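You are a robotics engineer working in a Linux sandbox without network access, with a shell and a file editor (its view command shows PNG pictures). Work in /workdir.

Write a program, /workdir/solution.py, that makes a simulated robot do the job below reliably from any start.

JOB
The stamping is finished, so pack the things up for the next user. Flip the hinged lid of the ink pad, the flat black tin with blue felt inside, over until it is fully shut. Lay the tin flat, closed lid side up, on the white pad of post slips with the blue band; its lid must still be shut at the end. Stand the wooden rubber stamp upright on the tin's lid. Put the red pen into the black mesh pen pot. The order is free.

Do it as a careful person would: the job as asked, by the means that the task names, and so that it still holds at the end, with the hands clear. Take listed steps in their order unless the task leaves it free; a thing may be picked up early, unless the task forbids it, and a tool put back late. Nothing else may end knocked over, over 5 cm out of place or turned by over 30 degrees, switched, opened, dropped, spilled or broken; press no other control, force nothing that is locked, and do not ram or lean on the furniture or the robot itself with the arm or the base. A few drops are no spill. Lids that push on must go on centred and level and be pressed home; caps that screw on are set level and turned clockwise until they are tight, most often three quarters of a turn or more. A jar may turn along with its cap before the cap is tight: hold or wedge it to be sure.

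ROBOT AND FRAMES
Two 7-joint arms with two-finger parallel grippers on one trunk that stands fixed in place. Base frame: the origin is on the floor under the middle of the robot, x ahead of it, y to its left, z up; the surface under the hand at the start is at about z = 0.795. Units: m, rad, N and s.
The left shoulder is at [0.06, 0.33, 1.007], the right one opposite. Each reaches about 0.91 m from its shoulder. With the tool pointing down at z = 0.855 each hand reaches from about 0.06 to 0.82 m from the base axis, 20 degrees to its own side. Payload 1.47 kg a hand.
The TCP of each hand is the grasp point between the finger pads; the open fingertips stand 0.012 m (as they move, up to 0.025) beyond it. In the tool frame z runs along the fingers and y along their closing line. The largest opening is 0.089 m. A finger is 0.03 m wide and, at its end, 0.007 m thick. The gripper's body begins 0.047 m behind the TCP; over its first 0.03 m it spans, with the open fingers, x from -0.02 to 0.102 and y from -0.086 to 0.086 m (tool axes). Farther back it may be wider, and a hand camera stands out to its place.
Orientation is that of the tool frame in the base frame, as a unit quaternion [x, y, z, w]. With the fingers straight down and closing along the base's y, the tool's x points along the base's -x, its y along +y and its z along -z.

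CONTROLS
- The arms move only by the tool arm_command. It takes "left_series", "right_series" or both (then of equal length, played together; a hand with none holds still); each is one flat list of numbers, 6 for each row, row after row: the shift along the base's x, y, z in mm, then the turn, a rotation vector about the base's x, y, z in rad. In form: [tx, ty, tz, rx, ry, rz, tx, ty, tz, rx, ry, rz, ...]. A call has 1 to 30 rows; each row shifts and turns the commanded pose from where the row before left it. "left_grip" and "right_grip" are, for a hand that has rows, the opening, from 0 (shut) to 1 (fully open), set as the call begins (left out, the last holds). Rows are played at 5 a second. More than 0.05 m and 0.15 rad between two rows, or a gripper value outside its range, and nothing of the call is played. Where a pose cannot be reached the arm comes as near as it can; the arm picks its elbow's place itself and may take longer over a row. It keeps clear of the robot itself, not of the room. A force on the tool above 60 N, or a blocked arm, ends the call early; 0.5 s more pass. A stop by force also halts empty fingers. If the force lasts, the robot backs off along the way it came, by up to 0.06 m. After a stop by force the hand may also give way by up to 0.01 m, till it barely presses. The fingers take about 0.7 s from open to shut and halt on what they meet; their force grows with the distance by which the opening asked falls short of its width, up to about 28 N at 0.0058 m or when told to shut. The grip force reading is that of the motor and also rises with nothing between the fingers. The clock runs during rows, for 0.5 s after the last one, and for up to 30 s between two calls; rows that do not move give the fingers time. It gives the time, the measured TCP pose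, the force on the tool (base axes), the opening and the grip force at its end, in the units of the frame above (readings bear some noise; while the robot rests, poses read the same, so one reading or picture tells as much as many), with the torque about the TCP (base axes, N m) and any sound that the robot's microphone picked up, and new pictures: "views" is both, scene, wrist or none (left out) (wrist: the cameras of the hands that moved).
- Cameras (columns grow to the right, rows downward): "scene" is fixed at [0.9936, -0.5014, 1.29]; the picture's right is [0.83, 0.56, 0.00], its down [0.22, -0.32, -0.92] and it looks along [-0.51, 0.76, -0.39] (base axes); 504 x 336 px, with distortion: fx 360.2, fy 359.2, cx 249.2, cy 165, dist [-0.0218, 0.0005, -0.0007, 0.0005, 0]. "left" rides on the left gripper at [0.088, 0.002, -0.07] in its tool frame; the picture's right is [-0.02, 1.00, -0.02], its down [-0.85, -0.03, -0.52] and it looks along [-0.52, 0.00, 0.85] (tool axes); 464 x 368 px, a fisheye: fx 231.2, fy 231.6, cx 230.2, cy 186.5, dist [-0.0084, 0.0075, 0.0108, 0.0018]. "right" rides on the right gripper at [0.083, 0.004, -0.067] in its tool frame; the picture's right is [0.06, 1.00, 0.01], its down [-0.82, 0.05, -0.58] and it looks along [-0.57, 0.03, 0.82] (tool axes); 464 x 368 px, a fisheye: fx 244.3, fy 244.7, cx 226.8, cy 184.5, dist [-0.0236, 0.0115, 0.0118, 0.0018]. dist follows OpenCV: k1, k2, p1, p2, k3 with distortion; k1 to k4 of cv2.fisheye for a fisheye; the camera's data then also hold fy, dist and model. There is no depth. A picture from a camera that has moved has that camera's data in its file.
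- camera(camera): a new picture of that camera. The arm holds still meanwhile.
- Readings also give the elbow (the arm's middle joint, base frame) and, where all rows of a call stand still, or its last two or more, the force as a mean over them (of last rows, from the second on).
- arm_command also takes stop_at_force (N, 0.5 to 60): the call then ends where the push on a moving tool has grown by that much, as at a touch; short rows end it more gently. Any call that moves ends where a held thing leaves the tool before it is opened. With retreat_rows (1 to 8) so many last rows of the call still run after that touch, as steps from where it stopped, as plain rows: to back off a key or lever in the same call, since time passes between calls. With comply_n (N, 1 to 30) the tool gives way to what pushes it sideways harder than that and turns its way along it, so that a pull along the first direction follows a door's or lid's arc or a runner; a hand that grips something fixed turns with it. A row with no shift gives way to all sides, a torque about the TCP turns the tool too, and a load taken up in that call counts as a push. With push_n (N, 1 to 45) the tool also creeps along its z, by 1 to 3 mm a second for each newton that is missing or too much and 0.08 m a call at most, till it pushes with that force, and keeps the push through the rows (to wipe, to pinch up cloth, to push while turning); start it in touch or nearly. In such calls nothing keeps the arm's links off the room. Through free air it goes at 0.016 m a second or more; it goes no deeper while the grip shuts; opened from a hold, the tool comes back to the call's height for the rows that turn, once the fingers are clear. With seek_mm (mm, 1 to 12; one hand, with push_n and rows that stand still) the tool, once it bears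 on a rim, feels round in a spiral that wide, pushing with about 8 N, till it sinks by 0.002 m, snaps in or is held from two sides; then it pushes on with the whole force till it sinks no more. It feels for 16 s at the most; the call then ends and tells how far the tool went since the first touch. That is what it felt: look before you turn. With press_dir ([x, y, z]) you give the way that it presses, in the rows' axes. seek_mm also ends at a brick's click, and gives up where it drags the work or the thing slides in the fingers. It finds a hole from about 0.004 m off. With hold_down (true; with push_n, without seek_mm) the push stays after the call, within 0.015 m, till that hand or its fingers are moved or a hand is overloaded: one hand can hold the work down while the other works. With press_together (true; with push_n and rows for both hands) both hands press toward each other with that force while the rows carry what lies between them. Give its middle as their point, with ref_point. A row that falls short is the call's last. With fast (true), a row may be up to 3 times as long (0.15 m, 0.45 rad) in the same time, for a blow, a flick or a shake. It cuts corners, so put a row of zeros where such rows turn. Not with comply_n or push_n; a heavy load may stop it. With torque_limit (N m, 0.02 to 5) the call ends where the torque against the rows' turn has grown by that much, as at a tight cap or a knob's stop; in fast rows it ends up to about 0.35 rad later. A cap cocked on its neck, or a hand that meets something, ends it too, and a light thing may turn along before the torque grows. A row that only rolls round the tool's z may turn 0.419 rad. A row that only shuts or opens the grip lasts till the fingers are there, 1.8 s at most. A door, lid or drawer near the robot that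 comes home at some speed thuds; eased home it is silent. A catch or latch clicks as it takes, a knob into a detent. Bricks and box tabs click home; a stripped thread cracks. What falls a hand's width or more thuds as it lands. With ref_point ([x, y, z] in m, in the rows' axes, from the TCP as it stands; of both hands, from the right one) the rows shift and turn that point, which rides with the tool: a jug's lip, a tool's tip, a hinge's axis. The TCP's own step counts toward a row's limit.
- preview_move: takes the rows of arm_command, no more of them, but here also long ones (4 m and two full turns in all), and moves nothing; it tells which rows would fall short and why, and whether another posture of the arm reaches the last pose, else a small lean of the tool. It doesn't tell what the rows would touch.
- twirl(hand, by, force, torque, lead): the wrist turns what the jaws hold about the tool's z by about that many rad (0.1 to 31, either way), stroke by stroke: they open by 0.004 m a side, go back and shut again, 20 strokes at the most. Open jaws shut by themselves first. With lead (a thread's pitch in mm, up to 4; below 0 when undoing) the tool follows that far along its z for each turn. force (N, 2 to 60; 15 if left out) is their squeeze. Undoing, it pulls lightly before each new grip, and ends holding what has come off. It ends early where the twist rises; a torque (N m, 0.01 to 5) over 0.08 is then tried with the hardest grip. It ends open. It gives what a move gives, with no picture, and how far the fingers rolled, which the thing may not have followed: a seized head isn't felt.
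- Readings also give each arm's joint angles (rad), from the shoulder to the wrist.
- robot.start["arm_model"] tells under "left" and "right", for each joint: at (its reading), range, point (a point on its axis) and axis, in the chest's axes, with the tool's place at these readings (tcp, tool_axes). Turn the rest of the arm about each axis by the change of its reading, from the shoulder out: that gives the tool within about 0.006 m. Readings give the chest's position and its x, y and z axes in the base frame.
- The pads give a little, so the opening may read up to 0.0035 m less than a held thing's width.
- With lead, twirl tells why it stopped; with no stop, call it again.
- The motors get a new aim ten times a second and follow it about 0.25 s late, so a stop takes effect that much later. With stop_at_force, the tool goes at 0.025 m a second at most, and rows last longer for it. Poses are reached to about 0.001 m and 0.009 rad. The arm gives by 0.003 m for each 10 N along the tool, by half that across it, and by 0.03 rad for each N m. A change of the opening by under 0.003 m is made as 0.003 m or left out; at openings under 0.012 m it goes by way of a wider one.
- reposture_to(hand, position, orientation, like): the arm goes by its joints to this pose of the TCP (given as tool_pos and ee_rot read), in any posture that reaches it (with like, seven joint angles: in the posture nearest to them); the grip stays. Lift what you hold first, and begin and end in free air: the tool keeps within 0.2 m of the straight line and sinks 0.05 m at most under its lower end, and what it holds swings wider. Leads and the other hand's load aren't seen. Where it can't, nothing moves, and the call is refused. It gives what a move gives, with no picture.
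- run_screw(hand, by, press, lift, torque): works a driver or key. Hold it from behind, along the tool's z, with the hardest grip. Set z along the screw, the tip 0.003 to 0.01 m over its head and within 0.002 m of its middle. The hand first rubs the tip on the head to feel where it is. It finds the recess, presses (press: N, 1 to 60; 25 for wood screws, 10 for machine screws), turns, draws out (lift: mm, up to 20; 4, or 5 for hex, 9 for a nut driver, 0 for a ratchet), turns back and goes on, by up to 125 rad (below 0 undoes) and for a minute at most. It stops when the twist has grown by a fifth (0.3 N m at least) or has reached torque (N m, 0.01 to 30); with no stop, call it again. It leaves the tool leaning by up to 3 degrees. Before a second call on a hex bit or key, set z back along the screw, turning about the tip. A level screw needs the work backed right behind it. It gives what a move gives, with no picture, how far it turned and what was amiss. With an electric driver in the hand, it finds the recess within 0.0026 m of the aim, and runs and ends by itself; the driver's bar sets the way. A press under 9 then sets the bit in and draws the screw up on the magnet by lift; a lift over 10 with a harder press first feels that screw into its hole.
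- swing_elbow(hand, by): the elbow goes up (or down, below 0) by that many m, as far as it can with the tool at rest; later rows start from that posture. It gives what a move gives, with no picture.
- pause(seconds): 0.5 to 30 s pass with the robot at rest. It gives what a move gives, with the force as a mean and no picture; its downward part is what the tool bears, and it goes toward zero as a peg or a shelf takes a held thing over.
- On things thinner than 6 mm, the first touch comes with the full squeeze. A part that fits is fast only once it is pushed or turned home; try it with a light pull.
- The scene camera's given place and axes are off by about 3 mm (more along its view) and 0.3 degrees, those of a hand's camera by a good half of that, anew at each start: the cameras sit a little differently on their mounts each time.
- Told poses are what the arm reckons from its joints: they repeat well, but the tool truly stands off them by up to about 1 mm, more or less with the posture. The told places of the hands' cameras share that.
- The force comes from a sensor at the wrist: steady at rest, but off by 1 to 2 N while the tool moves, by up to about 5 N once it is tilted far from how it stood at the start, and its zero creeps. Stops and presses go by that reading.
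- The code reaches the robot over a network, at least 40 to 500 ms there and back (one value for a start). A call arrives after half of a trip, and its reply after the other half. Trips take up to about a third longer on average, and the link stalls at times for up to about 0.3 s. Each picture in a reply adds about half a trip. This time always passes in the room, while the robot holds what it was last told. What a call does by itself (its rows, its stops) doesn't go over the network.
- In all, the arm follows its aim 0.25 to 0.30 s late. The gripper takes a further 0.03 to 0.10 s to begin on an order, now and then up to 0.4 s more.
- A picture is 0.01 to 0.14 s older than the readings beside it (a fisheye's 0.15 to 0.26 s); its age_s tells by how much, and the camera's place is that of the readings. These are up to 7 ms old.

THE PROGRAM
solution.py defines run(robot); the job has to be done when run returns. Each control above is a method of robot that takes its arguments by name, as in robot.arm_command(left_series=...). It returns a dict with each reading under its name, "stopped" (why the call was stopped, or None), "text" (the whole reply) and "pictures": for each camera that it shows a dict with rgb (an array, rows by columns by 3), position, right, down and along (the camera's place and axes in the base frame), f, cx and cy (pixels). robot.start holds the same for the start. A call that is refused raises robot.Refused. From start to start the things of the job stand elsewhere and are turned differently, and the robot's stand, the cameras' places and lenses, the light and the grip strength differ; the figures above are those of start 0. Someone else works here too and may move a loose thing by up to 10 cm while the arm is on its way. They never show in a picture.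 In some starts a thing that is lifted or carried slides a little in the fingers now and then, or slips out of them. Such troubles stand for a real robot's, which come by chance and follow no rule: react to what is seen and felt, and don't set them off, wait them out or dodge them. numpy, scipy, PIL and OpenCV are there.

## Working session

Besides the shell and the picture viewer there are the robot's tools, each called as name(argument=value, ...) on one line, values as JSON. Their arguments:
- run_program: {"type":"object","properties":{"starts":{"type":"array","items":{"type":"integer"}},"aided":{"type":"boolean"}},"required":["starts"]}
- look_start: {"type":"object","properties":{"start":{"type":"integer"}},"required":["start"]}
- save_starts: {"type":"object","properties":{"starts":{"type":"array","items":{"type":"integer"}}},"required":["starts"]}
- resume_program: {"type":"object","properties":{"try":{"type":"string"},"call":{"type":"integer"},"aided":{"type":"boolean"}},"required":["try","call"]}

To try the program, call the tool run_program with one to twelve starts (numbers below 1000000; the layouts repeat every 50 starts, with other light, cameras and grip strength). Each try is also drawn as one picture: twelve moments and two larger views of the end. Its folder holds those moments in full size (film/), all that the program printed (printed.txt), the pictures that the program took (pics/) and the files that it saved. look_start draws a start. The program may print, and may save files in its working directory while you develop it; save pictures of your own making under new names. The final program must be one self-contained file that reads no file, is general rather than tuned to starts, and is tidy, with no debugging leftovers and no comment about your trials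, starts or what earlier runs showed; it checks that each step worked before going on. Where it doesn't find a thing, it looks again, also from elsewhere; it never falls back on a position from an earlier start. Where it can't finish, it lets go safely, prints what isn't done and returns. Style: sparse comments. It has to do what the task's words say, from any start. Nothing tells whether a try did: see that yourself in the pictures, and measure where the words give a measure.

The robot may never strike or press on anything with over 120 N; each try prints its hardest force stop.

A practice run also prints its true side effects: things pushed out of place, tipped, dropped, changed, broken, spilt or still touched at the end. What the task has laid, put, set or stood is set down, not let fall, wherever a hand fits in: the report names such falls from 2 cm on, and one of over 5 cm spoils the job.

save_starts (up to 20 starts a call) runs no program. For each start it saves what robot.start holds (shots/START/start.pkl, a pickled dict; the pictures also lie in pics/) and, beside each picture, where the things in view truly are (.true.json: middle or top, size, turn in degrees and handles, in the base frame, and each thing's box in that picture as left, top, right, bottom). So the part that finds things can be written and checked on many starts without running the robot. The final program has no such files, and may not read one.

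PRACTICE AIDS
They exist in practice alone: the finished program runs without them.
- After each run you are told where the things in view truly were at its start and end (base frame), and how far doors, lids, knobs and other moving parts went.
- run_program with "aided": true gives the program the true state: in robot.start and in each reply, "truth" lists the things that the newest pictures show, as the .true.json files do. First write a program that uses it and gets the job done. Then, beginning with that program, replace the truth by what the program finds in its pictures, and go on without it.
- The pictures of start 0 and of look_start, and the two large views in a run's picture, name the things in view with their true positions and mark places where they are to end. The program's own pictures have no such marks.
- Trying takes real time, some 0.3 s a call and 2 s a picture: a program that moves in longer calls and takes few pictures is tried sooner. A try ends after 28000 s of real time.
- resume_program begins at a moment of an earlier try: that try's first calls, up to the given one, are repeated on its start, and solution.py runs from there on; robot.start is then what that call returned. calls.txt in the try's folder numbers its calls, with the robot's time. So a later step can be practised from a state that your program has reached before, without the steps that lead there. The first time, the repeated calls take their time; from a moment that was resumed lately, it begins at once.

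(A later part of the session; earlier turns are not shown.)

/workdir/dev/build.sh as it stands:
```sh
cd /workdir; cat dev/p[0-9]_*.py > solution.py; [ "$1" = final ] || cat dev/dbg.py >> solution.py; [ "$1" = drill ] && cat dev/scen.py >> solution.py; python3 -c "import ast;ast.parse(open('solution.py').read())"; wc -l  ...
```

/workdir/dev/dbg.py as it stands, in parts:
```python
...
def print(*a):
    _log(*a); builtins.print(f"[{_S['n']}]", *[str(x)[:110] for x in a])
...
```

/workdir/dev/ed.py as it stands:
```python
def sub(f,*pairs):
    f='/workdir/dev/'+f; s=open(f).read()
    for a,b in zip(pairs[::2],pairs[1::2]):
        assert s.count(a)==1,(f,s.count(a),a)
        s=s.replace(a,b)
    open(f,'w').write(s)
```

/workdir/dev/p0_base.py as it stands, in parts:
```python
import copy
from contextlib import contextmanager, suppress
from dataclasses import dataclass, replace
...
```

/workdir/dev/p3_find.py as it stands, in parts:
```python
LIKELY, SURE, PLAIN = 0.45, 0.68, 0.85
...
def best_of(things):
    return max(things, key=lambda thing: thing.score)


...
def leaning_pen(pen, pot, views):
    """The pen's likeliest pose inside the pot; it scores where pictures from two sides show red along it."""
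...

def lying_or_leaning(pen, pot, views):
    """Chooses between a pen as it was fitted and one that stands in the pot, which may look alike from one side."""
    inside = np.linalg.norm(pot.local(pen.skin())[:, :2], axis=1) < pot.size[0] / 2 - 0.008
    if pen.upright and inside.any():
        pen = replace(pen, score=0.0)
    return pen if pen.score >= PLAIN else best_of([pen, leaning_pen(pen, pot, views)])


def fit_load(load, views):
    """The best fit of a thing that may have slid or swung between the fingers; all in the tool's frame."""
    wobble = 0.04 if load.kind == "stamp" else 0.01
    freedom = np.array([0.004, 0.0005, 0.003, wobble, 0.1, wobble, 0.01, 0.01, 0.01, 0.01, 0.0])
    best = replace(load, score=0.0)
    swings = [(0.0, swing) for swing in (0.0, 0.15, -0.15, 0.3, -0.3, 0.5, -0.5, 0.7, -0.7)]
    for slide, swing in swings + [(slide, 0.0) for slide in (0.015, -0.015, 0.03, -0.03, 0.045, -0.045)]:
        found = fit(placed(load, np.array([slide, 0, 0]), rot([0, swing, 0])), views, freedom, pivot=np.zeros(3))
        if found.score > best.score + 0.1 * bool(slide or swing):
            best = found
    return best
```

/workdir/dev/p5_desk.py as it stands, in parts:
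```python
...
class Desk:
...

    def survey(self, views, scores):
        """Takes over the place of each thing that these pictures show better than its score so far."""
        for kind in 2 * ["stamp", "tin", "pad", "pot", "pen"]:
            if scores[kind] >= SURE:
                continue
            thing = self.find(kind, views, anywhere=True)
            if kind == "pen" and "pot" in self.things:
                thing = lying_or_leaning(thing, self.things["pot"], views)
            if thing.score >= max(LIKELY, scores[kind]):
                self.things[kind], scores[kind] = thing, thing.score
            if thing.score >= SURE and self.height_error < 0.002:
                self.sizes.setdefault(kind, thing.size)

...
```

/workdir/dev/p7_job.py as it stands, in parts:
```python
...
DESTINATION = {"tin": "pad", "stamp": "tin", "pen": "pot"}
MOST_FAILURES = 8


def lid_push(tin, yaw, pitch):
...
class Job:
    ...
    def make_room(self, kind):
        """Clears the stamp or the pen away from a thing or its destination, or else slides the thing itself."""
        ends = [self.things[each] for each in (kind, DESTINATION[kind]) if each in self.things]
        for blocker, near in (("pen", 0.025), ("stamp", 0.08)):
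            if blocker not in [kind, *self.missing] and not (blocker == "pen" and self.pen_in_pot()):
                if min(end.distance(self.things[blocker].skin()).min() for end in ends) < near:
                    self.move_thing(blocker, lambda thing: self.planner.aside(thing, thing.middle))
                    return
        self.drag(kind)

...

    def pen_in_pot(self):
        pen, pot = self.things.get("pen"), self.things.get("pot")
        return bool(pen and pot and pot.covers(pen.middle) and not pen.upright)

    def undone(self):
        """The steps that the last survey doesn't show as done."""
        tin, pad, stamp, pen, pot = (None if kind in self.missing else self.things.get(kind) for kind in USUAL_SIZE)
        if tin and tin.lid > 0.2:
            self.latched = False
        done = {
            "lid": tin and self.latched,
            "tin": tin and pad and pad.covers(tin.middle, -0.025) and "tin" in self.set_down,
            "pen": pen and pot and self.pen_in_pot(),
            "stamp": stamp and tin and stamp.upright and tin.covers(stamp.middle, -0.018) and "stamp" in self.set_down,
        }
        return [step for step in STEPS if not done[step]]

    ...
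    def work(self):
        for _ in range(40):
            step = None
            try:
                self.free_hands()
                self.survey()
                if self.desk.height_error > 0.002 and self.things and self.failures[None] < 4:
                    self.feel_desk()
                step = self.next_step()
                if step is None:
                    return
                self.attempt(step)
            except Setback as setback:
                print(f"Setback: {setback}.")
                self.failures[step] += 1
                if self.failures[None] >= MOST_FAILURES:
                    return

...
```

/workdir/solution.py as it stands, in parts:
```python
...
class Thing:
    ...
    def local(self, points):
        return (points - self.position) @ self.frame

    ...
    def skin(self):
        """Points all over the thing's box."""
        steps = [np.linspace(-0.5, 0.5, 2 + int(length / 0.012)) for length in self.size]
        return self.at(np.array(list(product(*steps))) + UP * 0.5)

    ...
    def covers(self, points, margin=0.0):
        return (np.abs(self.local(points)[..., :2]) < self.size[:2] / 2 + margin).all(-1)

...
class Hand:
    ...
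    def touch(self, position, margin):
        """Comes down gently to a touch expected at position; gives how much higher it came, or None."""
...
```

run_program(starts=[100,101,102,103,104,105,107,108,109,111,112,113], aided=true)

```text
start 100: the program ran to its end; ended at 238 s after 100 calls; force stops 0; side effects: none; picture: runs/014_start100/film.png
truly, at the start (base frame, m): ink pad lid middle [0.615, 0.056, 0.841], turned to 93.3 degrees (shut 0.0, open 179.0); ink pad middle [0.598, 0.01, 0.802], turned -20.0 degrees; pad of post slips middle [0.839, 0.179, 0.799], turned 81.0 degrees; rubber stamp middle [0.637, 0.156, 0.836], turned 69.0 degrees; pen middle [0.51, 0.527, 0.8], turned 60.0 degrees; pen pot middle [0.771, 0.559, 0.844], turned -42.0 degrees
truly, at the end (base frame, m): ink pad lid middle [0.841, 0.179, 0.819], turned to -0.0 degrees (shut 0.0, open 179.0); ink pad middle [0.841, 0.179, 0.812], turned -10.0 degrees; pad of post slips middle [0.839, 0.179, 0.799], turned 81.0 degrees; rubber stamp middle [0.843, 0.178, 0.862], turned -9.0 degrees; pen middle [0.773, 0.564, 0.857], turned -143.0 degrees; pen pot middle [0.77, 0.558, 0.844], turned -42.0 degrees; stapler arm middle [0.842, -0.329, 0.84], turned to -0.0 degrees (shut 0.0, open 9.0)
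truly, parts that move: ink pad lid turns from 0 (shut) to 179 (open) degrees: 93.3 at the start, -0 to 93.3 on the way, -0 at the end; stapler arm turns from 0 (shut) to 9 (open) degrees: -0 at the start, -0 to -0 on the way, -0 at the end; cable flap turns from 0 (shut) to 105 (open) degrees: 70.4 at the start, 70.4 to 70.4 on the way, 70.4 at the end

start 101: the program ran to its end; ended at 233 s after 98 calls; force stops 0; side effects: none; picture: runs/014_start101/film.png
truly, at the start (base frame, m): ink pad lid middle [0.45, -0.217, 0.766], turned to 80.0 degrees (shut 0.0, open 179.0); ink pad middle [0.462, -0.183, 0.729], turned 161.0 degrees; pad of post slips middle [0.699, -0.208, 0.727], turned 64.0 degrees; rubber stamp middle [0.461, 0.044, 0.76], turned 168.0 degrees; pen middle [0.663, 0.254, 0.727], turned 12.0 degrees; pen pot middle [0.761, -0.05, 0.771], turned 39.0 degrees
truly, at the end (base frame, m): ink pad lid middle [0.702, -0.209, 0.745], turned to -0.0 degrees (shut 0.0, open 179.0); ink pad middle [0.702, -0.209, 0.738], turned 64.0 degrees; pad of post slips middle [0.699, -0.208, 0.727], turned 64.0 degrees; rubber stamp middle [0.7, -0.213, 0.784], turned -116.0 degrees; pen middle [0.766, -0.068, 0.791], turned 108.0 degrees; pen pot middle [0.761, -0.05, 0.771], turned 39.0 degrees
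truly, parts that move: ink pad lid turns from 0 (shut) to 179 (open) degrees: 80 at the start, -0 to 80 on the way, -0 at the end; cable flap turns from 0 (shut) to 105 (open) degrees: 101 at the start, 101 to 101 on the way, 101 at the end; stapler arm turns from 0 (shut) to 9 (open) degrees: -0 at the start, -0 to -0 on the way, -0 at the end

start 102: the program ran to its end; ended at 266 s after 99 calls; force stops 0; side effects: none; picture: runs/014_start102/film.png
truly, at the start (base frame, m): ink pad lid middle [0.496, -0.458, 0.854], turned to 74.4 degrees (shut 0.0, open 179.0); ink pad middle [0.502, -0.493, 0.814], turned 10.0 degrees; pad of post slips middle [0.707, -0.145, 0.812], turned -55.0 degrees; rubber stamp middle [0.442, -0.212, 0.848], turned 113.0 degrees; pen middle [0.613, 0.035, 0.813], turned -105.0 degrees; pen pot middle [0.625, 0.268, 0.863], turned 121.0 degrees
truly, at the end (base frame, m): ink pad lid middle [0.71, -0.144, 0.831], turned to -0.0 degrees (shut 0.0, open 179.0); ink pad middle [0.71, -0.144, 0.824], turned -55.0 degrees; pad of post slips middle [0.707, -0.145, 0.812], turned -55.0 degrees; rubber stamp middle [0.705, -0.145, 0.874], turned 125.0 degrees; pen middle [0.625, 0.289, 0.887], turned -91.0 degrees; pen pot middle [0.625, 0.268, 0.863], turned 121.0 degrees
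truly, parts that move: ink pad lid turns from 0 (shut) to 179 (open) degrees: 74.4 at the start, -0 to 74.4 on the way, -0 at the end; stapler arm turns from 0 (shut) to 9 (open) degrees: -0 at the start, -0 to -0 on the way, -0 at the end; cable flap turns from 0 (shut) to 105 (open) degrees: 82.7 at the start, 82.7 to 82.7 on the way, 82.7 at the end

start 103: the program ran to its end; ended at 281 s after 106 calls; force stops 0; side effects: none; picture: runs/014_start103/film.png
truly, at the start (base frame, m): ink pad lid middle [0.835, -0.18, 0.769], turned to 93.5 degrees (shut 0.0, open 179.0); ink pad middle [0.791, -0.171, 0.733], turned -103.0 degrees; pad of post slips middle [0.771, 0.087, 0.73], turned 57.0 degrees; rubber stamp middle [0.462, -0.015, 0.764], turned 44.0 degrees; pen middle [0.56, 0.288, 0.731], turned -91.0 degrees; pen pot middle [0.821, 0.32, 0.774], turned -39.0 degrees; pen middle [0.545, -0.658, 0.731], turned -9.0 degrees; highlighter middle [0.527, -0.751, 0.734], turned -3.0 degrees
truly, at the end (base frame, m): ink pad lid middle [0.774, 0.089, 0.748], turned to -0.0 degrees (shut 0.0, open 179.0); ink pad middle [0.774, 0.089, 0.741], turned -124.0 degrees; pad of post slips middle [0.771, 0.087, 0.73], turned 57.0 degrees; rubber stamp middle [0.772, 0.091, 0.787], turned -39.0 degrees; pen middle [0.826, 0.32, 0.787], turned -173.0 degrees; pen pot middle [0.821, 0.32, 0.774], turned -39.0 degrees
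truly, parts that move: ink pad lid turns from 0 (shut) to 179 (open) degrees: 93.5 at the start, -0 to 93.5 on the way, -0 at the end; stapler arm turns from 0 (shut) to 9 (open) degrees: -0 at the start, -0 to -0 on the way, -0 at the end; cable flap turns from 0 (shut) to 105 (open) degrees: 103.9 at the start, 103.9 to 103.9 on the way, 103.9 at the end

start 104: the program ran to its end; ended at 269 s after 112 calls; force stops 0; side effects: none; picture: runs/014_start104/film.png
truly, at the start (base frame, m): ink pad lid middle [0.553, -0.217, 0.826], turned to 91.7 degrees (shut 0.0, open 179.0); ink pad middle [0.523, -0.181, 0.787], turned -141.0 degrees; pad of post slips middle [0.457, 0.191, 0.785], turned -91.0 degrees; rubber stamp middle [0.351, 0.211, 0.82], turned -137.0 degrees; pen middle [0.292, -0.002, 0.786], turned 104.0 degrees; pen pot middle [0.648, 0.081, 0.835], turned -123.0 degrees
truly, at the end (base frame, m): ink pad lid middle [0.458, 0.193, 0.804], turned to -0.0 degrees (shut 0.0, open 179.0); ink pad middle [0.458, 0.193, 0.797], turned -77.0 degrees; pad of post slips middle [0.457, 0.191, 0.785], turned -91.0 degrees; rubber stamp middle [0.459, 0.19, 0.846], turned -76.0 degrees; pen middle [0.653, 0.077, 0.849], turned 152.0 degrees; pen pot middle [0.649, 0.081, 0.835], turned -122.0 degrees; stapler arm middle [0.749, -0.51, 0.823], turned to -0.0 degrees (shut 0.0, open 9.0)
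truly, parts that move: ink pad lid turns from 0 (shut) to 179 (open) degrees: 91.7 at the start, -0 to 91.7 on the way, -0 at the end; stapler arm turns from 0 (shut) to 9 (open) degrees: -0 at the start, -0 to -0 on the way, -0 at the end; cable flap turns from 0 (shut) to 105 (open) degrees: 77.3 at the start, 77.3 to 77.3 on the way, 77.3 at the end

start 105: the program ran to its end; ended at 209 s after 97 calls; force stops 0; side effects: none; picture: runs/014_start105/film.png
truly, at the start (base frame, m): ink pad lid middle [0.428, -0.29, 0.77], turned to 80.0 degrees (shut 0.0, open 179.0); ink pad middle [0.444, -0.322, 0.734], turned 27.0 degrees; pad of post slips middle [0.537, -0.125, 0.732], turned -178.0 degrees; rubber stamp middle [0.382, -0.165, 0.765], turned -127.0 degrees; pen middle [0.39, 0.016, 0.732], turned -37.0 degrees; pen pot middle [0.711, 0.103, 0.776], turned 129.0 degrees; stapler arm middle [0.674, -0.52, 0.766], turned to -0.0 degrees (shut 0.0, open 9.0); pen middle [0.494, -0.702, 0.732], turned -13.0 degrees; stapler middle [0.675, -0.518, 0.743], turned -97.0 degrees; highlighter middle [0.464, -0.754, 0.736], turned -21.0 degrees
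truly, at the end (base frame, m): ink pad lid middle [0.541, -0.124, 0.749], turned to -0.0 degrees (shut 0.0, open 179.0); ink pad middle [0.541, -0.124, 0.743], turned 2.0 degrees; pad of post slips middle [0.537, -0.125, 0.732], turned -178.0 degrees; rubber stamp middle [0.54, -0.124, 0.788], turned -178.0 degrees; pen middle [0.714, 0.107, 0.789], turned -145.0 degrees; pen pot middle [0.711, 0.103, 0.776], turned 129.0 degrees; stapler arm middle [0.674, -0.52, 0.766], turned to -0.0 degrees (shut 0.0, open 9.0); stapler middle [0.675, -0.518, 0.743], turned -97.0 degrees
truly, parts that move: ink pad lid turns from 0 (shut) to 179 (open) degrees: 80 at the start, -0 to 80 on the way, -0 at the end; stapler arm turns from 0 (shut) to 9 (open) degrees: -0 at the start, -0 to -0 on the way, -0 at the end; cable flap turns from 0 (shut) to 105 (open) degrees: 94.1 at the start, 94.1 to 94.1 on the way, 94.1 at the end

start 107: the program ran to its end; ended at 372 s after 148 calls; force stops 0; side effects: none; picture: runs/014_start107/film.png
truly, at the start (base frame, m): ink pad lid middle [0.257, -0.502, 0.741], turned to 89.6 degrees (shut 0.0, open 179.0); ink pad middle [0.23, -0.532, 0.706], turned -43.0 degrees; pad of post slips middle [0.622, -0.603, 0.703], turned 57.0 degrees; rubber stamp middle [0.485, -0.286, 0.735], turned 8.0 degrees; pen middle [0.588, -0.104, 0.704], turned -16.0 degrees; pen pot middle [0.714, -0.234, 0.745], turned 154.0 degrees; pen middle [0.041, -0.91, 0.704], turned -51.0 degrees; highlighter middle [-0.025, -0.909, 0.707], turned -67.0 degrees; stapler arm middle [0.313, -0.934, 0.735], turned to -0.0 degrees (shut 0.0, open 9.0)
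truly, at the end (base frame, m): ink pad lid middle [0.626, -0.604, 0.72], turned to -0.0 degrees (shut 0.0, open 179.0); ink pad middle [0.626, -0.604, 0.714], turned 57.0 degrees; pad of post slips middle [0.624, -0.604, 0.703], turned 57.0 degrees; rubber stamp middle [0.627, -0.604, 0.758], turned 56.0 degrees; pen middle [0.734, -0.231, 0.766], turned -179.0 degrees; pen pot middle [0.715, -0.233, 0.745], turned 154.0 degrees
truly, parts that move: ink pad lid turns from 0 (shut) to 179 (open) degrees: 89.6 at the start, -0 to 89.6 on the way, -0 at the end; stapler arm turns from 0 (shut) to 9 (open) degrees: -0 at the start, -0 to -0 on the way, -0 at the end; cable flap turns from 0 (shut) to 105 (open) degrees: 97.3 at the start, 97.3 to 97.3 on the way, 97.3 at the end
[45] Setback: the tin slipped out of the fingers.
[102] Setback: the pen slipped out of the fingers.
[122] Setback: the pen slipped out of the fingers.

start 108: the program ran to its end; ended at 234 s after 100 calls; force stops 0; side effects: none; picture: runs/014_start108/film.png
truly, at the start (base frame, m): ink pad lid middle [0.575, -0.596, 0.82], turned to 90.5 degrees (shut 0.0, open 179.0); ink pad middle [0.56, -0.553, 0.781], turned -161.0 degrees; pad of post slips middle [0.468, -0.165, 0.778], turned -36.0 degrees; rubber stamp middle [0.435, -0.293, 0.814], turned -170.0 degrees; pen middle [0.432, 0.024, 0.779], turned -87.0 degrees; pen pot middle [0.712, 0.06, 0.823], turned -177.0 degrees; pen middle [0.536, -0.768, 0.779], turned -14.0 degrees
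truly, at the end (base frame, m): ink pad lid middle [0.47, -0.163, 0.798], turned to -0.0 degrees (shut 0.0, open 179.0); ink pad middle [0.47, -0.163, 0.79], turned 145.0 degrees; pad of post slips middle [0.468, -0.165, 0.778], turned -36.0 degrees; rubber stamp middle [0.467, -0.162, 0.84], turned 144.0 degrees; pen middle [0.718, 0.057, 0.837], turned -157.0 degrees; pen pot middle [0.712, 0.06, 0.823], turned -177.0 degrees
truly, parts that move: ink pad lid turns from 0 (shut) to 179 (open) degrees: 90.5 at the start, -0 to 90.5 on the way, -0 at the end; stapler arm turns from 0 (shut) to 9 (open) degrees: -0 at the start, -0 to -0 on the way, -0 at the end; cable flap turns from 0 (shut) to 105 (open) degrees: 104.9 at the start, 104.9 to 104.9 on the way, 104.9 at the end

start 109: the program ran to its end; ended at 379 s after 169 calls; force stops 0; side effects: none; picture: runs/014_start109/film.png
truly, at the start (base frame, m): ink pad lid middle [0.565, -0.313, 0.757], turned to 83.9 degrees (shut 0.0, open 179.0); ink pad middle [0.546, -0.346, 0.721], turned -30.0 degrees; pad of post slips middle [0.586, 0.108, 0.719], turned 69.0 degrees; rubber stamp middle [0.498, 0.158, 0.752], turned -95.0 degrees; pen middle [0.606, 0.397, 0.719], turned 148.0 degrees; pen pot middle [0.83, 0.075, 0.762], turned 86.0 degrees
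truly, at the end (base frame, m): ink pad lid middle [0.594, 0.106, 0.737], turned to -0.0 degrees (shut 0.0, open 179.0); ink pad middle [0.594, 0.106, 0.73], turned -21.0 degrees; pad of post slips middle [0.586, 0.108, 0.719], turned 69.0 degrees; rubber stamp middle [0.591, 0.107, 0.775], turned -20.0 degrees; pen middle [0.845, 0.064, 0.783], turned 144.0 degrees; pen pot middle [0.83, 0.075, 0.762], turned 86.0 degrees; pen middle [0.604, -0.65, 0.719], turned -11.0 degrees; highlighter middle [0.583, -0.741, 0.723], turned -5.0 degrees
truly, parts that move: ink pad lid turns from 0 (shut) to 179 (open) degrees: 83.9 at the start, -0 to 83.9 on the way, -0 at the end; stapler arm turns from 0 (shut) to 9 (open) degrees: -0 at the start, -0 to -0 on the way, -0 at the end; cable flap turns from 0 (shut) to 105 (open) degrees: 89.1 at the start, 89.1 to 89.1 on the way, 89.1 at the end
[44] Setback: the tin slipped out of the fingers.
[98] Setback: the pen slipped out of the fingers.
[117] Setback: the pen slipped out of the fingers.

start 111: the program ran to its end; ended at 241 s after 99 calls; force stops 0; side effects: none; picture: runs/014_start111/film.png
truly, at the start (base frame, m): ink pad lid middle [0.521, -0.06, 0.761], turned to 94.2 degrees (shut 0.0, open 179.0); ink pad middle [0.564, -0.048, 0.726], turned 106.0 degrees; pad of post slips middle [0.865, 0.026, 0.723], turned 99.0 degrees; rubber stamp middle [0.641, 0.153, 0.757], turned -102.0 degrees; pen middle [0.574, 0.346, 0.724], turned -47.0 degrees; pen pot middle [0.704, 0.481, 0.769], turned -113.0 degrees
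truly, at the end (base frame, m): ink pad lid middle [0.869, 0.024, 0.741], turned to -0.0 degrees (shut 0.0, open 179.0); ink pad middle [0.869, 0.024, 0.734], turned 159.0 degrees; pad of post slips middle [0.865, 0.026, 0.723], turned 99.0 degrees; rubber stamp middle [0.872, 0.024, 0.78], turned 159.0 degrees; pen middle [0.708, 0.484, 0.782], turned -145.0 degrees; pen pot middle [0.704, 0.481, 0.769], turned -113.0 degrees; stapler arm middle [0.747, -0.42, 0.759], turned to -0.0 degrees (shut 0.0, open 9.0); stapler middle [0.748, -0.42, 0.734], turned -152.0 degrees
truly, parts that move: ink pad lid turns from 0 (shut) to 179 (open) degrees: 94.2 at the start, -0 to 94.2 on the way, -0 at the end; stapler arm turns from 0 (shut) to 9 (open) degrees: -0 at the start, -0 to -0 on the way, -0 at the end; cable flap turns from 0 (shut) to 105 (open) degrees: 102.2 at the start, 102.2 to 102.2 on the way, 102.2 at the end

start 112: the program ran to its end; ended at 244 s after 102 calls; force stops 0; side effects: none; picture: runs/014_start112/film.png
truly, at the start (base frame, m): ink pad lid middle [0.642, 0.058, 0.749], turned to 70.8 degrees (shut 0.0, open 179.0); ink pad middle [0.642, 0.029, 0.714], turned 1.0 degrees; pad of post slips middle [0.857, -0.058, 0.712], turned -43.0 degrees; rubber stamp middle [0.482, 0.011, 0.744], turned -90.0 degrees; pen middle [0.583, 0.412, 0.713], turned 9.0 degrees; pen pot middle [0.705, 0.182, 0.757], turned -85.0 degrees
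truly, at the end (base frame, m): ink pad lid middle [0.858, -0.054, 0.729], turned to -0.0 degrees (shut 0.0, open 179.0); ink pad middle [0.858, -0.054, 0.722], turned 47.0 degrees; pad of post slips middle [0.857, -0.058, 0.712], turned -43.0 degrees; rubber stamp middle [0.858, -0.052, 0.767], turned -117.0 degrees; pen middle [0.705, 0.177, 0.771], turned 100.0 degrees; pen pot middle [0.704, 0.182, 0.757], turned -85.0 degrees; stapler arm middle [0.755, -0.366, 0.743], turned to -0.0 degrees (shut 0.0, open 9.0); stapler middle [0.755, -0.364, 0.721], turned -91.0 degrees
truly, parts that move: ink pad lid turns from 0 (shut) to 179 (open) degrees: 70.8 at the start, -0 to 70.8 on the way, -0 at the end; stapler arm turns from 0 (shut) to 9 (open) degrees: -0 at the start, -0 to -0 on the way, -0 at the end; cable flap turns from 0 (shut) to 105 (open) degrees: 71.3 at the start, 71.3 to 71.3 on the way, 71.3 at the end

start 113: the program ran to its end; ended at 271 s after 102 calls; force stops 0; side effects: none; picture: runs/014_start113/film.png
truly, at the start (base frame, m): ink pad lid middle [0.447, -0.299, 0.82], turned to 80.0 degrees (shut 0.0, open 179.0); ink pad middle [0.482, -0.315, 0.78], turned 65.0 degrees; pad of post slips middle [0.838, -0.141, 0.778], turned -59.0 degrees; rubber stamp middle [0.607, -0.061, 0.813], turned 52.0 degrees; pen middle [0.608, 0.298, 0.778], turned -73.0 degrees; pen pot middle [0.758, 0.213, 0.824], turned -73.0 degrees
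truly, at the end (base frame, m): ink pad lid middle [0.839, -0.14, 0.797], turned to -0.0 degrees (shut 0.0, open 179.0); ink pad middle [0.839, -0.14, 0.79], turned 31.0 degrees; pad of post slips middle [0.838, -0.141, 0.778], turned -59.0 degrees; rubber stamp middle [0.839, -0.132, 0.839], turned 32.0 degrees; pen middle [0.763, 0.211, 0.839], turned 161.0 degrees; pen pot middle [0.759, 0.213, 0.824], turned -73.0 degrees
truly, parts that move: ink pad lid turns from 0 (shut) to 179 (open) degrees: 80 at the start, -0 to 80 on the way, -0 at the end; stapler arm turns from 0 (shut) to 9 (open) degrees: -0 at the start, -0 to -0 on the way, -0 at the end; cable flap turns from 0 (shut) to 105 (open) degrees: 79.1 at the start, 79.1 to 79.1 on the way, 79.1 at the end
```

```bash
cd /workdir; ls runs/014_start111/film | tr '\n' ' '; python3 - <<'E'
import cv2
im=cv2.imread('runs/014_start111/film.png'); print(im.shape)
h=im.shape[0]; c=im[int(h*0.56):]; cv2.imwrite('view/a.png',cv2.resize(c,None,fx=1300/c.shape[1],fy=1300/c.shape[1],interpolation=cv2.INTER_AREA))
E
```

```text
00_0s.png 01_21s.png 02_37s.png 03_57s.png 04_76s.png 05_94s.png 06_119s.png 07_135s.png 08_157s.png 09_185s.png 10_219s.png 11_241s.png (1000, 1280, 3)
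```

View /workdir/view/a.png

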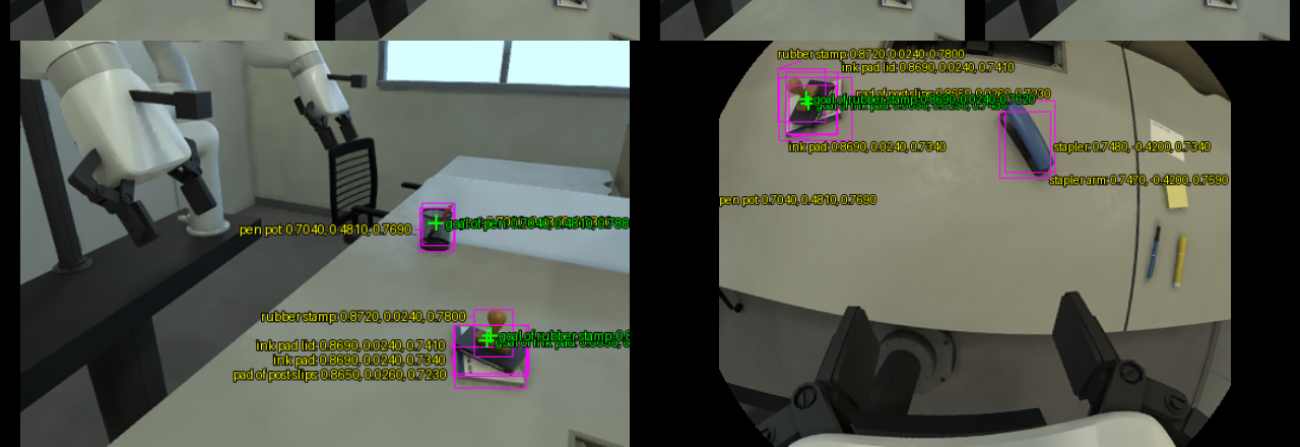

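```bash
cd /workdir/dev; python3 - <<'E'
from ed import sub
import re
s=open('p3_find.py').read(); a=s.index('def lying_or_leaning'); b=s.index('def fit_load'); open('p3_find.py','w').write(s[:a]+s[b:])
sub('p5_desk.py','''thing = lying_or_leaning(thing, self.things["pot"], views)''','''thing = self.lying_or_leaning(thing, views)''',
'''    def survey(self, views, scores):''','''    def pen_in_pot(self):
        pen, pot = self.things.get("pen"), self.things.get("pot")
        return bool(pen and pot and pot.covers(pen.middle) and not pen.upright)

    def lying_or_leaning(self, pen, views):
        """Chooses between the pen as it was fitted and one that stands in the pot; from one side they look alike."""
        pot = self.things["pot"]
        if pen.upright and np.linalg.norm(pot.local(pen.skin())[:, :2], axis=1).min() < pot.size[0] / 2 - 0.008:
            pen = replace(pen, score=0.0)
        if pen.score >= (PLAIN if self.pen_in_pot() else SURE):
            return pen
        return best_of([pen, leaning_pen(pen, pot, views)])

    def survey(self, views, scores):''')
sub('p7_job.py','''    def pen_in_pot(self):
        pen, pot = self.things.get("pen"), self.things.get("pot")
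        return bool(pen and pot and pot.covers(pen.middle) and not pen.upright)

''','','''"pen" and self.pen_in_pot())''','''"pen" and self.desk.pen_in_pot())''','''pot and self.pen_in_pot(),''','''pot and self.desk.pen_in_pot(),''',
'''            except Setback as setback:
                print(f"Setback''','''            except (Setback, *DEGENERATE_GEOMETRY) as setback:
                print(f"Setback''','''MOST_FAILURES = 8
''','''MOST_FAILURES = 8
DEGENERATE_GEOMETRY = ValueError, IndexError, cv2.error
''')
sub('p0_base.py','''import copy
''','''"""Packs up after stamping: shuts the ink pad, lays it on the post slips, stands the stamp on it, pots the pen.

Things are found by fitting simple solid models to the pictures, and heights are confirmed by touch. The desk is
surveyed again after every step, and whatever that survey doesn't show as done is planned afresh.
"""
import copy
''')
E
sh build.sh final; cat > lint.py <<'E'
import ast,collections,re
src=open('/workdir/solution.py').read(); T=ast.parse(src)
words=collections.Counter(re.findall(r'\w+',src))
for n in ast.walk(T):
    if isinstance(n,(ast.FunctionDef,ast.ClassDef)) and words[n.name]<2: print('unused def',n.name)
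    if isinstance(n,ast.Attribute) and isinstance(n.ctx,ast.Store) and words[n.attr]<2: print('unused attr',n.attr)
    if isinstance(n,ast.alias) and words[n.asname or n.name]<2: print('unused import',n.name)
    if isinstance(n,ast.FunctionDef):
        st={x.id for x in ast.walk(n) if isinstance(x,ast.Name) and isinstance(x.ctx,ast.Store)}|{a.arg for a in n.args.args}
        ld={x.id for x in ast.walk(n) if isinstance(x,ast.Name) and isinstance(x.ctx,ast.Load)}
        if st-ld-{'_'}: print('unused local',n.name,st-ld-{'_'})
import builtins
G={}; exec(src,G)
for n in T.body:
    if isinstance(n,ast.Assign):
        for x in ast.walk(n.targets[0]):
            if isinstance(x,ast.Name) and words[x.id]<2: print('unused const',x.id)
    st={x.id for x in ast.walk(n) if isinstance(x,ast.Name) and isinstance(x.ctx,ast.Store)}|{x.arg for x in ast.walk(n) if isinstance(x,ast.arg)}|{x.name for x in ast.walk(n) if isinstance(x,(ast.FunctionDef,ast.ExceptHandler))}
    for x in ast.walk(n):
        if isinstance(x,ast.Name) and x.id not in st and x.id not in G and not hasattr(builtins,x.id): print('undefined',x.id,x.lineno)
for i,l in enumerate(src.split('\n')):
    if len(l)>120 or l!=l.rstrip(): print('line',i+1,len(l))
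if '\n\n\n\n' in src: print('blank lines')
E
python3 lint.py; cd ..; python3 dev/t8.py '010_start2[58]' '009_start20' '013_start61' | cut -c1-110 | grep -v 'pen 1.00' | tail
```

```text
1800 solution.py
unused def run
unused local body {'self'}
unused local check_load {'self'}
013_start61 212 | tin 0.85   2 | pad 0.86   3 | stamp 0.87   2 | pen 0.65   2 | pot 0.72   4 2s
013_start61 216 | tin 0.86   1 | pad 0.85   0 | stamp 0.88   4 | pen 0.59   2 | pot 0.68   2 2s
013_start61 221 | tin 0.88   5 | pad 0.88   4 | stamp 0.85   1 | pen 0.74   2 | pot 0.78   3 2s
013_start61 246 | tin 0.70   3 | pad 0.68   4 | stamp 0.59   5 | pen 0.59   4 | pot 0.70   3 4s
013_start61 249 | tin 0.79   2 | pad 0.85   3 | stamp 0.74   1 | pen 0.65   2 | pot 0.72   3 3s
013_start61 253 | tin 0.79   2 | pad 0.84   1 | stamp 0.80   2 | pen 0.58   2 | pot 0.69   2 3s
013_start61 258 | tin 0.82   5 | pad 0.88   4 | stamp 0.74   5 | pen 0.74   2 | pot 0.78   3 2s
013_start61 261 | tin 0.79   2 | pad 0.85   3 | stamp 0.73   2 | pen 0.67   3 | pot 0.72   3 3s
013_start61 266 | tin 0.81   1 | pad 0.84   1 | stamp 0.79   1 | pen 0.61   2 | pot 0.69   3 3s
54 surveys
```

```bash
cd /workdir/dev; sh build.sh
```

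```text
1858 solution.py
```

run_program(starts=[106,110,114,115,116,117,118,119,120,121,122,123], aided=true)

```text
start 106: the program ran to its end; ended at 270 s after 105 calls; force stops 0; side effects: none; picture: runs/015_start106/film.png
truly, at the start (base frame, m): ink pad lid middle [0.649, -0.123, 0.723], turned to 93.7 degrees (shut 0.0, open 179.0); ink pad middle [0.61, -0.14, 0.689], turned -65.0 degrees; pad of post slips middle [0.491, 0.225, 0.687], turned 106.0 degrees; rubber stamp middle [0.576, 0.029, 0.718], turned -158.0 degrees; pen middle [0.753, 0.254, 0.687], turned 134.0 degrees; pen pot middle [0.506, 0.375, 0.729], turned -101.0 degrees
truly, at the end (base frame, m): ink pad lid middle [0.491, 0.223, 0.704], turned to -0.0 degrees (shut 0.0, open 179.0); ink pad middle [0.491, 0.223, 0.697], turned -74.0 degrees; pad of post slips middle [0.491, 0.225, 0.687], turned 106.0 degrees; rubber stamp middle [0.492, 0.22, 0.741], turned -74.0 degrees; pen middle [0.502, 0.38, 0.742], turned 143.0 degrees; pen pot middle [0.506, 0.375, 0.729], turned -101.0 degrees
truly, parts that move: ink pad lid turns from 0 (shut) to 179 (open) degrees: 93.7 at the start, -0 to 93.7 on the way, -0 at the end; stapler arm turns from 0 (shut) to 9 (open) degrees: -0 at the start, -0 to -0 on the way, -0 at the end; cable flap turns from 0 (shut) to 105 (open) degrees: 92.5 at the start, 92.5 to 92.5 on the way, 92.5 at the end

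start 110: the program ran to its end; ended at 285 s after 115 calls; force stops 0; side effects: none; picture: runs/015_start110/film.png
truly, at the start (base frame, m): ink pad lid middle [0.543, -0.248, 0.764], turned to 80.0 degrees (shut 0.0, open 179.0); ink pad middle [0.515, -0.27, 0.728], turned -52.0 degrees; pad of post slips middle [0.749, 0.122, 0.725], turned -146.0 degrees; rubber stamp middle [0.49, 0.104, 0.758], turned 83.0 degrees; pen middle [0.603, 0.18, 0.726], turned 94.0 degrees; pen pot middle [0.877, 0.376, 0.768], turned -16.0 degrees
truly, at the end (base frame, m): ink pad lid middle [0.749, 0.124, 0.743], turned to -0.0 degrees (shut 0.0, open 179.0); ink pad middle [0.749, 0.124, 0.736], turned 34.0 degrees; pad of post slips middle [0.749, 0.122, 0.725], turned -146.0 degrees; rubber stamp middle [0.749, 0.123, 0.782], turned -146.0 degrees; pen middle [0.882, 0.379, 0.78], turned -166.0 degrees; pen pot middle [0.878, 0.377, 0.768], turned -16.0 degrees; stapler arm middle [0.796, -0.43, 0.76], turned to -0.0 degrees (shut 0.0, open 9.0); stapler middle [0.796, -0.429, 0.736], turned -100.0 degrees
truly, parts that move: ink pad lid turns from 0 (shut) to 179 (open) degrees: 80 at the start, -0 to 80 on the way, -0 at the end; stapler arm turns from 0 (shut) to 9 (open) degrees: -0 at the start, -0 to -0 on the way, -0 at the end; cable flap turns from 0 (shut) to 105 (open) degrees: 92.2 at the start, 92.2 to 92.2 on the way, 92.2 at the end
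[90] Setback: the stamp slipped out of the fingers.

start 114: the program ran to its end; ended at 282 s after 118 calls; force stops 0; side effects: none; picture: runs/015_start114/film.png
truly, at the start (base frame, m): ink pad lid middle [0.483, -0.372, 0.757], turned to 89.9 degrees (shut 0.0, open 179.0); ink pad middle [0.521, -0.388, 0.721], turned 67.0 degrees; pad of post slips middle [0.601, -0.162, 0.719], turned 144.0 degrees; rubber stamp middle [0.444, -0.141, 0.751], turned -103.0 degrees; pen middle [0.605, 0.258, 0.719], turned 8.0 degrees; pen pot middle [0.638, 0.054, 0.761], turned 164.0 degrees
truly, at the end (base frame, m): ink pad lid middle [0.604, -0.157, 0.736], turned to -0.0 degrees (shut 0.0, open 179.0); ink pad middle [0.604, -0.157, 0.73], turned -36.0 degrees; pad of post slips middle [0.601, -0.162, 0.719], turned 144.0 degrees; rubber stamp middle [0.603, -0.155, 0.774], turned 145.0 degrees; pen middle [0.635, 0.06, 0.773], turned -104.0 degrees; pen pot middle [0.638, 0.054, 0.761], turned 164.0 degrees; stapler arm middle [0.693, -0.554, 0.753], turned to -0.0 degrees (shut 0.0, open 9.0)
truly, parts that move: ink pad lid turns from 0 (shut) to 179 (open) degrees: 89.9 at the start, -0 to 89.9 on the way, -0 at the end; stapler arm turns from 0 (shut) to 9 (open) degrees: -0 at the start, -0 to -0 on the way, -0 at the end; cable flap turns from 0 (shut) to 105 (open) degrees: 83.9 at the start, 83.9 to 83.9 on the way, 83.9 at the end
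[66] Setback: the pen slipped out of the fingers.

start 115: the program ran to its end; ended at 272 s after 104 calls; force stops 0; side effects: none; picture: runs/015_start115/film.png
truly, at the start (base frame, m): ink pad lid middle [0.56, -0.741, 0.772], turned to 93.9 degrees (shut 0.0, open 179.0); ink pad middle [0.604, -0.745, 0.736], turned 85.0 degrees; pad of post slips middle [0.539, -0.627, 0.734], turned -131.0 degrees; rubber stamp middle [0.414, -0.61, 0.767], turned -15.0 degrees; pen middle [0.418, -0.293, 0.734], turned 34.0 degrees; pen pot middle [0.872, -0.224, 0.774], turned 128.0 degrees
truly, at the end (base frame, m): ink pad lid middle [0.54, -0.624, 0.752], turned to -0.0 degrees (shut 0.0, open 179.0); ink pad middle [0.54, -0.624, 0.745], turned 49.0 degrees; pad of post slips middle [0.539, -0.627, 0.734], turned -131.0 degrees; rubber stamp middle [0.539, -0.623, 0.791], turned 49.0 degrees; pen middle [0.877, -0.223, 0.786], turned -163.0 degrees; pen pot middle [0.873, -0.224, 0.774], turned 128.0 degrees
truly, parts that move: ink pad lid turns from 0 (shut) to 179 (open) degrees: 93.9 at the start, -0 to 93.9 on the way, -0 at the end; cable flap turns from 0 (shut) to 105 (open) degrees: 93.3 at the start, 93.3 to 93.3 on the way, 93.3 at the end; stapler arm turns from 0 (shut) to 9 (open) degrees: -0 at the start, -0 to -0 on the way, -0 at the end

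start 116: the program ran to its end; ended at 226 s after 98 calls; force stops 0; side effects: none; picture: runs/015_start116/film.png
truly, at the start (base frame, m): ink pad lid middle [0.702, -0.233, 0.838], turned to 80.0 degrees (shut 0.0, open 179.0); ink pad middle [0.701, -0.272, 0.799], turned -1.0 degrees; pad of post slips middle [0.543, -0.019, 0.796], turned 162.0 degrees; rubber stamp middle [0.493, 0.373, 0.832], turned 165.0 degrees; pen middle [0.699, 0.307, 0.796], turned -170.0 degrees; pen pot middle [0.764, 0.213, 0.841], turned -8.0 degrees
truly, at the end (base frame, m): ink pad lid middle [0.547, -0.015, 0.815], turned to -0.0 degrees (shut 0.0, open 179.0); ink pad middle [0.547, -0.015, 0.808], turned -18.0 degrees; pad of post slips middle [0.543, -0.019, 0.796], turned 162.0 degrees; rubber stamp middle [0.54, -0.012, 0.858], turned 161.0 degrees; pen middle [0.774, 0.226, 0.861], turned 51.0 degrees; pen pot middle [0.764, 0.213, 0.841], turned -8.0 degrees
truly, parts that move: ink pad lid turns from 0 (shut) to 179 (open) degrees: 80 at the start, -0 to 80 on the way, -0 at the end; stapler arm turns from 0 (shut) to 9 (open) degrees: -0 at the start, -0 to -0 on the way, -0 at the end; cable flap turns from 0 (shut) to 105 (open) degrees: 73.2 at the start, 73.2 to 73.2 on the way, 73.2 at the end

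start 117: the program ran to its end; ended at 239 s after 108 calls; force stops 0; side effects: none; picture: runs/015_start117/film.png
truly, at the start (base frame, m): ink pad lid middle [0.415, -0.25, 0.745], turned to 88.6 degrees (shut 0.0, open 179.0); ink pad middle [0.432, -0.214, 0.71], turned 156.0 degrees; pad of post slips middle [0.806, 0.121, 0.708], turned 95.0 degrees; rubber stamp middle [0.714, -0.062, 0.74], turned 9.0 degrees; pen middle [0.641, 0.272, 0.708], turned -94.0 degrees; pen pot middle [0.798, 0.351, 0.75], turned -36.0 degrees
truly, at the end (base frame, m): ink pad lid middle [0.807, 0.122, 0.725], turned to -0.0 degrees (shut 0.0, open 179.0); ink pad middle [0.807, 0.122, 0.718], turned -175.0 degrees; pad of post slips middle [0.806, 0.121, 0.708], turned 95.0 degrees; rubber stamp middle [0.804, 0.123, 0.762], turned 6.0 degrees; pen middle [0.803, 0.354, 0.762], turned -166.0 degrees; pen pot middle [0.798, 0.35, 0.75], turned -36.0 degrees; stapler arm middle [0.758, -0.517, 0.739], turned to -0.0 degrees (shut 0.0, open 9.0)
truly, parts that move: ink pad lid turns from 0 (shut) to 179 (open) degrees: 88.6 at the start, -0 to 88.6 on the way, -0 at the end; stapler arm turns from 0 (shut) to 9 (open) degrees: -0 at the start, -0 to -0 on the way, -0 at the end; cable flap turns from 0 (shut) to 105 (open) degrees: 73.9 at the start, 73.9 to 73.9 on the way, 73.9 at the end

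start 118: the program ran to its end; ended at 222 s after 96 calls; force stops 0; side effects: none; picture: runs/015_start118/film.png
truly, at the start (base frame, m): ink pad lid middle [0.656, -0.292, 0.742], turned to 87.0 degrees (shut 0.0, open 179.0); ink pad middle [0.685, -0.317, 0.707], turned 49.0 degrees; pad of post slips middle [0.529, -0.195, 0.705], turned 28.0 degrees; rubber stamp middle [0.682, -0.022, 0.737], turned -124.0 degrees; pen middle [0.513, 0.194, 0.706], turned 136.0 degrees; pen pot middle [0.537, 0.05, 0.747], turned 23.0 degrees
truly, at the end (base frame, m): ink pad lid middle [0.531, -0.193, 0.722], turned to -0.0 degrees (shut 0.0, open 179.0); ink pad middle [0.531, -0.193, 0.716], turned 27.0 degrees; pad of post slips middle [0.529, -0.195, 0.705], turned 28.0 degrees; rubber stamp middle [0.53, -0.195, 0.76], turned -152.0 degrees; pen middle [0.541, 0.048, 0.76], turned 145.0 degrees; pen pot middle [0.537, 0.049, 0.747], turned 23.0 degrees
truly, parts that move: ink pad lid turns from 0 (shut) to 179 (open) degrees: 87 at the start, -0 to 87 on the way, -0 at the end; cable flap turns from 0 (shut) to 105 (open) degrees: 87.6 at the start, 87.6 to 87.6 on the way, 87.6 at the end; stapler arm turns from 0 (shut) to 9 (open) degrees: -0 at the start, -0 to -0 on the way, -0 at the end

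start 119: the program ran to its end; ended at 238 s after 105 calls; force stops 0; side effects: none; picture: runs/015_start119/film.png
truly, at the start (base frame, m): ink pad lid middle [0.622, -0.258, 0.836], turned to 92.2 degrees (shut 0.0, open 179.0); ink pad middle [0.579, -0.238, 0.798], turned -115.0 degrees; pad of post slips middle [0.604, 0.103, 0.795], turned -152.0 degrees; rubber stamp middle [0.434, -0.109, 0.831], turned 19.0 degrees; pen middle [0.412, 0.173, 0.795], turned -105.0 degrees; pen pot middle [0.773, -0.008, 0.838], turned -47.0 degrees
truly, at the end (base frame, m): ink pad lid middle [0.605, 0.11, 0.814], turned to -0.0 degrees (shut 0.0, open 179.0); ink pad middle [0.605, 0.11, 0.807], turned -152.0 degrees; pad of post slips middle [0.604, 0.103, 0.795], turned -152.0 degrees; rubber stamp middle [0.603, 0.11, 0.857], turned 28.0 degrees; pen middle [0.777, -0.003, 0.851], turned -147.0 degrees; pen pot middle [0.773, -0.008, 0.838], turned -47.0 degrees; stapler arm middle [0.696, -0.584, 0.833], turned to -0.0 degrees (shut 0.0, open 9.0)
truly, parts that move: ink pad lid turns from 0 (shut) to 179 (open) degrees: 92.2 at the start, -0 to 92.2 on the way, -0 at the end; stapler arm turns from 0 (shut) to 9 (open) degrees: -0 at the start, -0 to -0 on the way, -0 at the end; cable flap turns from 0 (shut) to 105 (open) degrees: 88.9 at the start, 88.9 to 88.9 on the way, 88.9 at the end

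start 120: the program ran to its end; ended at 240 s after 101 calls; force stops 0; side effects: none; picture: runs/015_start120/film.png
truly, at the start (base frame, m): ink pad lid middle [0.584, -0.271, 0.829], turned to 90.4 degrees (shut 0.0, open 179.0); ink pad middle [0.629, -0.263, 0.79], turned 100.0 degrees; pad of post slips middle [0.797, -0.029, 0.787], turned 87.0 degrees; rubber stamp middle [0.462, -0.047, 0.823], turned -71.0 degrees; pen middle [0.61, 0.5, 0.788], turned -51.0 degrees; pen pot middle [0.861, 0.414, 0.834], turned 137.0 degrees; pen middle [0.515, -0.743, 0.788], turned -15.0 degrees; highlighter middle [0.484, -0.84, 0.792], turned -9.0 degrees
truly, at the end (base frame, m): ink pad lid middle [0.801, -0.025, 0.807], turned to -0.0 degrees (shut 0.0, open 179.0); ink pad middle [0.801, -0.025, 0.799], turned -3.0 degrees; pad of post slips middle [0.797, -0.029, 0.787], turned 87.0 degrees; rubber stamp middle [0.802, -0.027, 0.849], turned 177.0 degrees; pen middle [0.866, 0.415, 0.849], turned -178.0 degrees; pen pot middle [0.861, 0.414, 0.834], turned 137.0 degrees; stapler arm middle [0.715, -0.487, 0.825], turned to -0.0 degrees (shut 0.0, open 9.0); stapler middle [0.716, -0.486, 0.799], turned -145.0 degrees
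truly, parts that move: ink pad lid turns from 0 (shut) to 179 (open) degrees: 90.4 at the start, -0 to 90.4 on the way, -0 at the end; stapler arm turns from 0 (shut) to 9 (open) degrees: -0 at the start, -0 to -0 on the way, -0 at the end; cable flap turns from 0 (shut) to 105 (open) degrees: 74.2 at the start, 74.2 to 74.2 on the way, 74.2 at the end

start 121: the program ran to its end; ended at 295 s after 127 calls; force stops 0; side effects: none; picture: runs/015_start121/film.png
truly, at the start (base frame, m): ink pad lid middle [0.379, -0.353, 0.818], turned to 80.0 degrees (shut 0.0, open 179.0); ink pad middle [0.391, -0.316, 0.779], turned 162.0 degrees; pad of post slips middle [0.695, 0.033, 0.776], turned -8.0 degrees; rubber stamp middle [0.48, 0.183, 0.812], turned -27.0 degrees; pen middle [0.398, 0.422, 0.777], turned 96.0 degrees; pen pot middle [0.677, 0.403, 0.826], turned -41.0 degrees
truly, at the end (base frame, m): ink pad lid middle [0.695, 0.033, 0.795], turned to -0.0 degrees (shut 0.0, open 179.0); ink pad middle [0.695, 0.033, 0.788], turned 172.0 degrees; pad of post slips middle [0.695, 0.033, 0.776], turned -8.0 degrees; rubber stamp middle [0.693, 0.03, 0.837], turned -8.0 degrees; pen middle [0.683, 0.4, 0.841], turned -177.0 degrees; pen pot middle [0.677, 0.403, 0.826], turned -41.0 degrees; stapler arm middle [0.7, -0.344, 0.817], turned to -0.0 degrees (shut 0.0, open 9.0); stapler middle [0.699, -0.344, 0.789], turned -31.0 degrees
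truly, parts that move: ink pad lid turns from 0 (shut) to 179 (open) degrees: 80 at the start, -0 to 80 on the way, -0 at the end; stapler arm turns from 0 (shut) to 9 (open) degrees: -0 at the start, -0 to -0 on the way, -0 at the end; cable flap turns from 0 (shut) to 105 (open) degrees: 79.8 at the start, 79.8 to 79.8 on the way, 79.8 at the end

start 122: the program ran to its end; ended at 166 s after 71 calls; force stops 0; side effects: none; picture: runs/015_start122/film.png
truly, at the start (base frame, m): ink pad lid middle [0.356, -0.523, 0.856], turned to 80.0 degrees (shut 0.0, open 179.0); ink pad middle [0.33, -0.554, 0.815], turned -40.0 degrees; pad of post slips middle [0.778, -0.45, 0.812], turned 39.0 degrees; rubber stamp middle [0.409, -0.251, 0.849], turned 179.0 degrees; pen middle [0.608, -0.243, 0.813], turned 102.0 degrees; pen pot middle [0.886, -0.266, 0.86], turned 54.0 degrees
truly, at the end (base frame, m): ink pad lid middle [0.775, -0.45, 0.832], turned to -0.0 degrees (shut 0.0, open 179.0); ink pad middle [0.775, -0.45, 0.825], turned 39.0 degrees; pad of post slips middle [0.778, -0.45, 0.813], turned 39.0 degrees; rubber stamp middle [0.409, -0.251, 0.849], turned 179.0 degrees; pen middle [0.892, -0.268, 0.875], turned 179.0 degrees; pen pot middle [0.886, -0.266, 0.86], turned 54.0 degrees
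truly, parts that move: ink pad lid turns from 0 (shut) to 179 (open) degrees: 80 at the start, -0 to 80 on the way, -0 at the end; stapler arm turns from 0 (shut) to 9 (open) degrees: -0 at the start, -0 to -0 on the way, -0 at the end
[65] Setback: the pot is out of this hand's reach.
[65] Setback: there is no room to set the pen down.
[65] Setback: there is no room to set the pen down.
[65] Setback: there is no room to set the pen down.
[65] Setback: there is no room to set the pen down.
[65] Setback: there is no room to set the pen down.
[65] Setback: there is no room to set the pen down.
[65] Setback: there is no room to set the pen down.
[65] Setback: there is no room to set the pen down.
[71] Not done: putting the pen into the pot.
[71] Not done: standing the stamp on the ink pad.

start 123: the program ran to its end; ended at 231 s after 98 calls; force stops 0; side effects: none; picture: runs/015_start123/film.png
truly, at the start (base frame, m): ink pad lid middle [0.676, -0.406, 0.838], turned to 68.9 degrees (shut 0.0, open 179.0); ink pad middle [0.708, -0.409, 0.799], turned 86.0 degrees; pad of post slips middle [0.501, 0.039, 0.796], turned 70.0 degrees; rubber stamp middle [0.635, -0.038, 0.833], turned -8.0 degrees; pen middle [0.348, 0.318, 0.797], turned -161.0 degrees; pen pot middle [0.695, 0.504, 0.844], turned -49.0 degrees; pen middle [0.509, -0.702, 0.797], turned -6.0 degrees
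truly, at the end (base frame, m): ink pad lid middle [0.502, 0.043, 0.816], turned to -0.0 degrees (shut 0.0, open 179.0); ink pad middle [0.502, 0.043, 0.808], turned 70.0 degrees; pad of post slips middle [0.501, 0.039, 0.796], turned 70.0 degrees; rubber stamp middle [0.499, 0.042, 0.858], turned 70.0 degrees; pen middle [0.701, 0.506, 0.858], turned -152.0 degrees; pen pot middle [0.695, 0.504, 0.844], turned -49.0 degrees
truly, parts that move: ink pad lid turns from 0 (shut) to 179 (open) degrees: 68.9 at the start, -0 to 68.9 on the way, -0 at the end; cable flap turns from 0 (shut) to 105 (open) degrees: 73 at the start, 73 to 73 on the way, 73 at the end; stapler arm turns from 0 (shut) to 9 (open) degrees: -0 at the start, -0 to -0 on the way, -0 at the end
```

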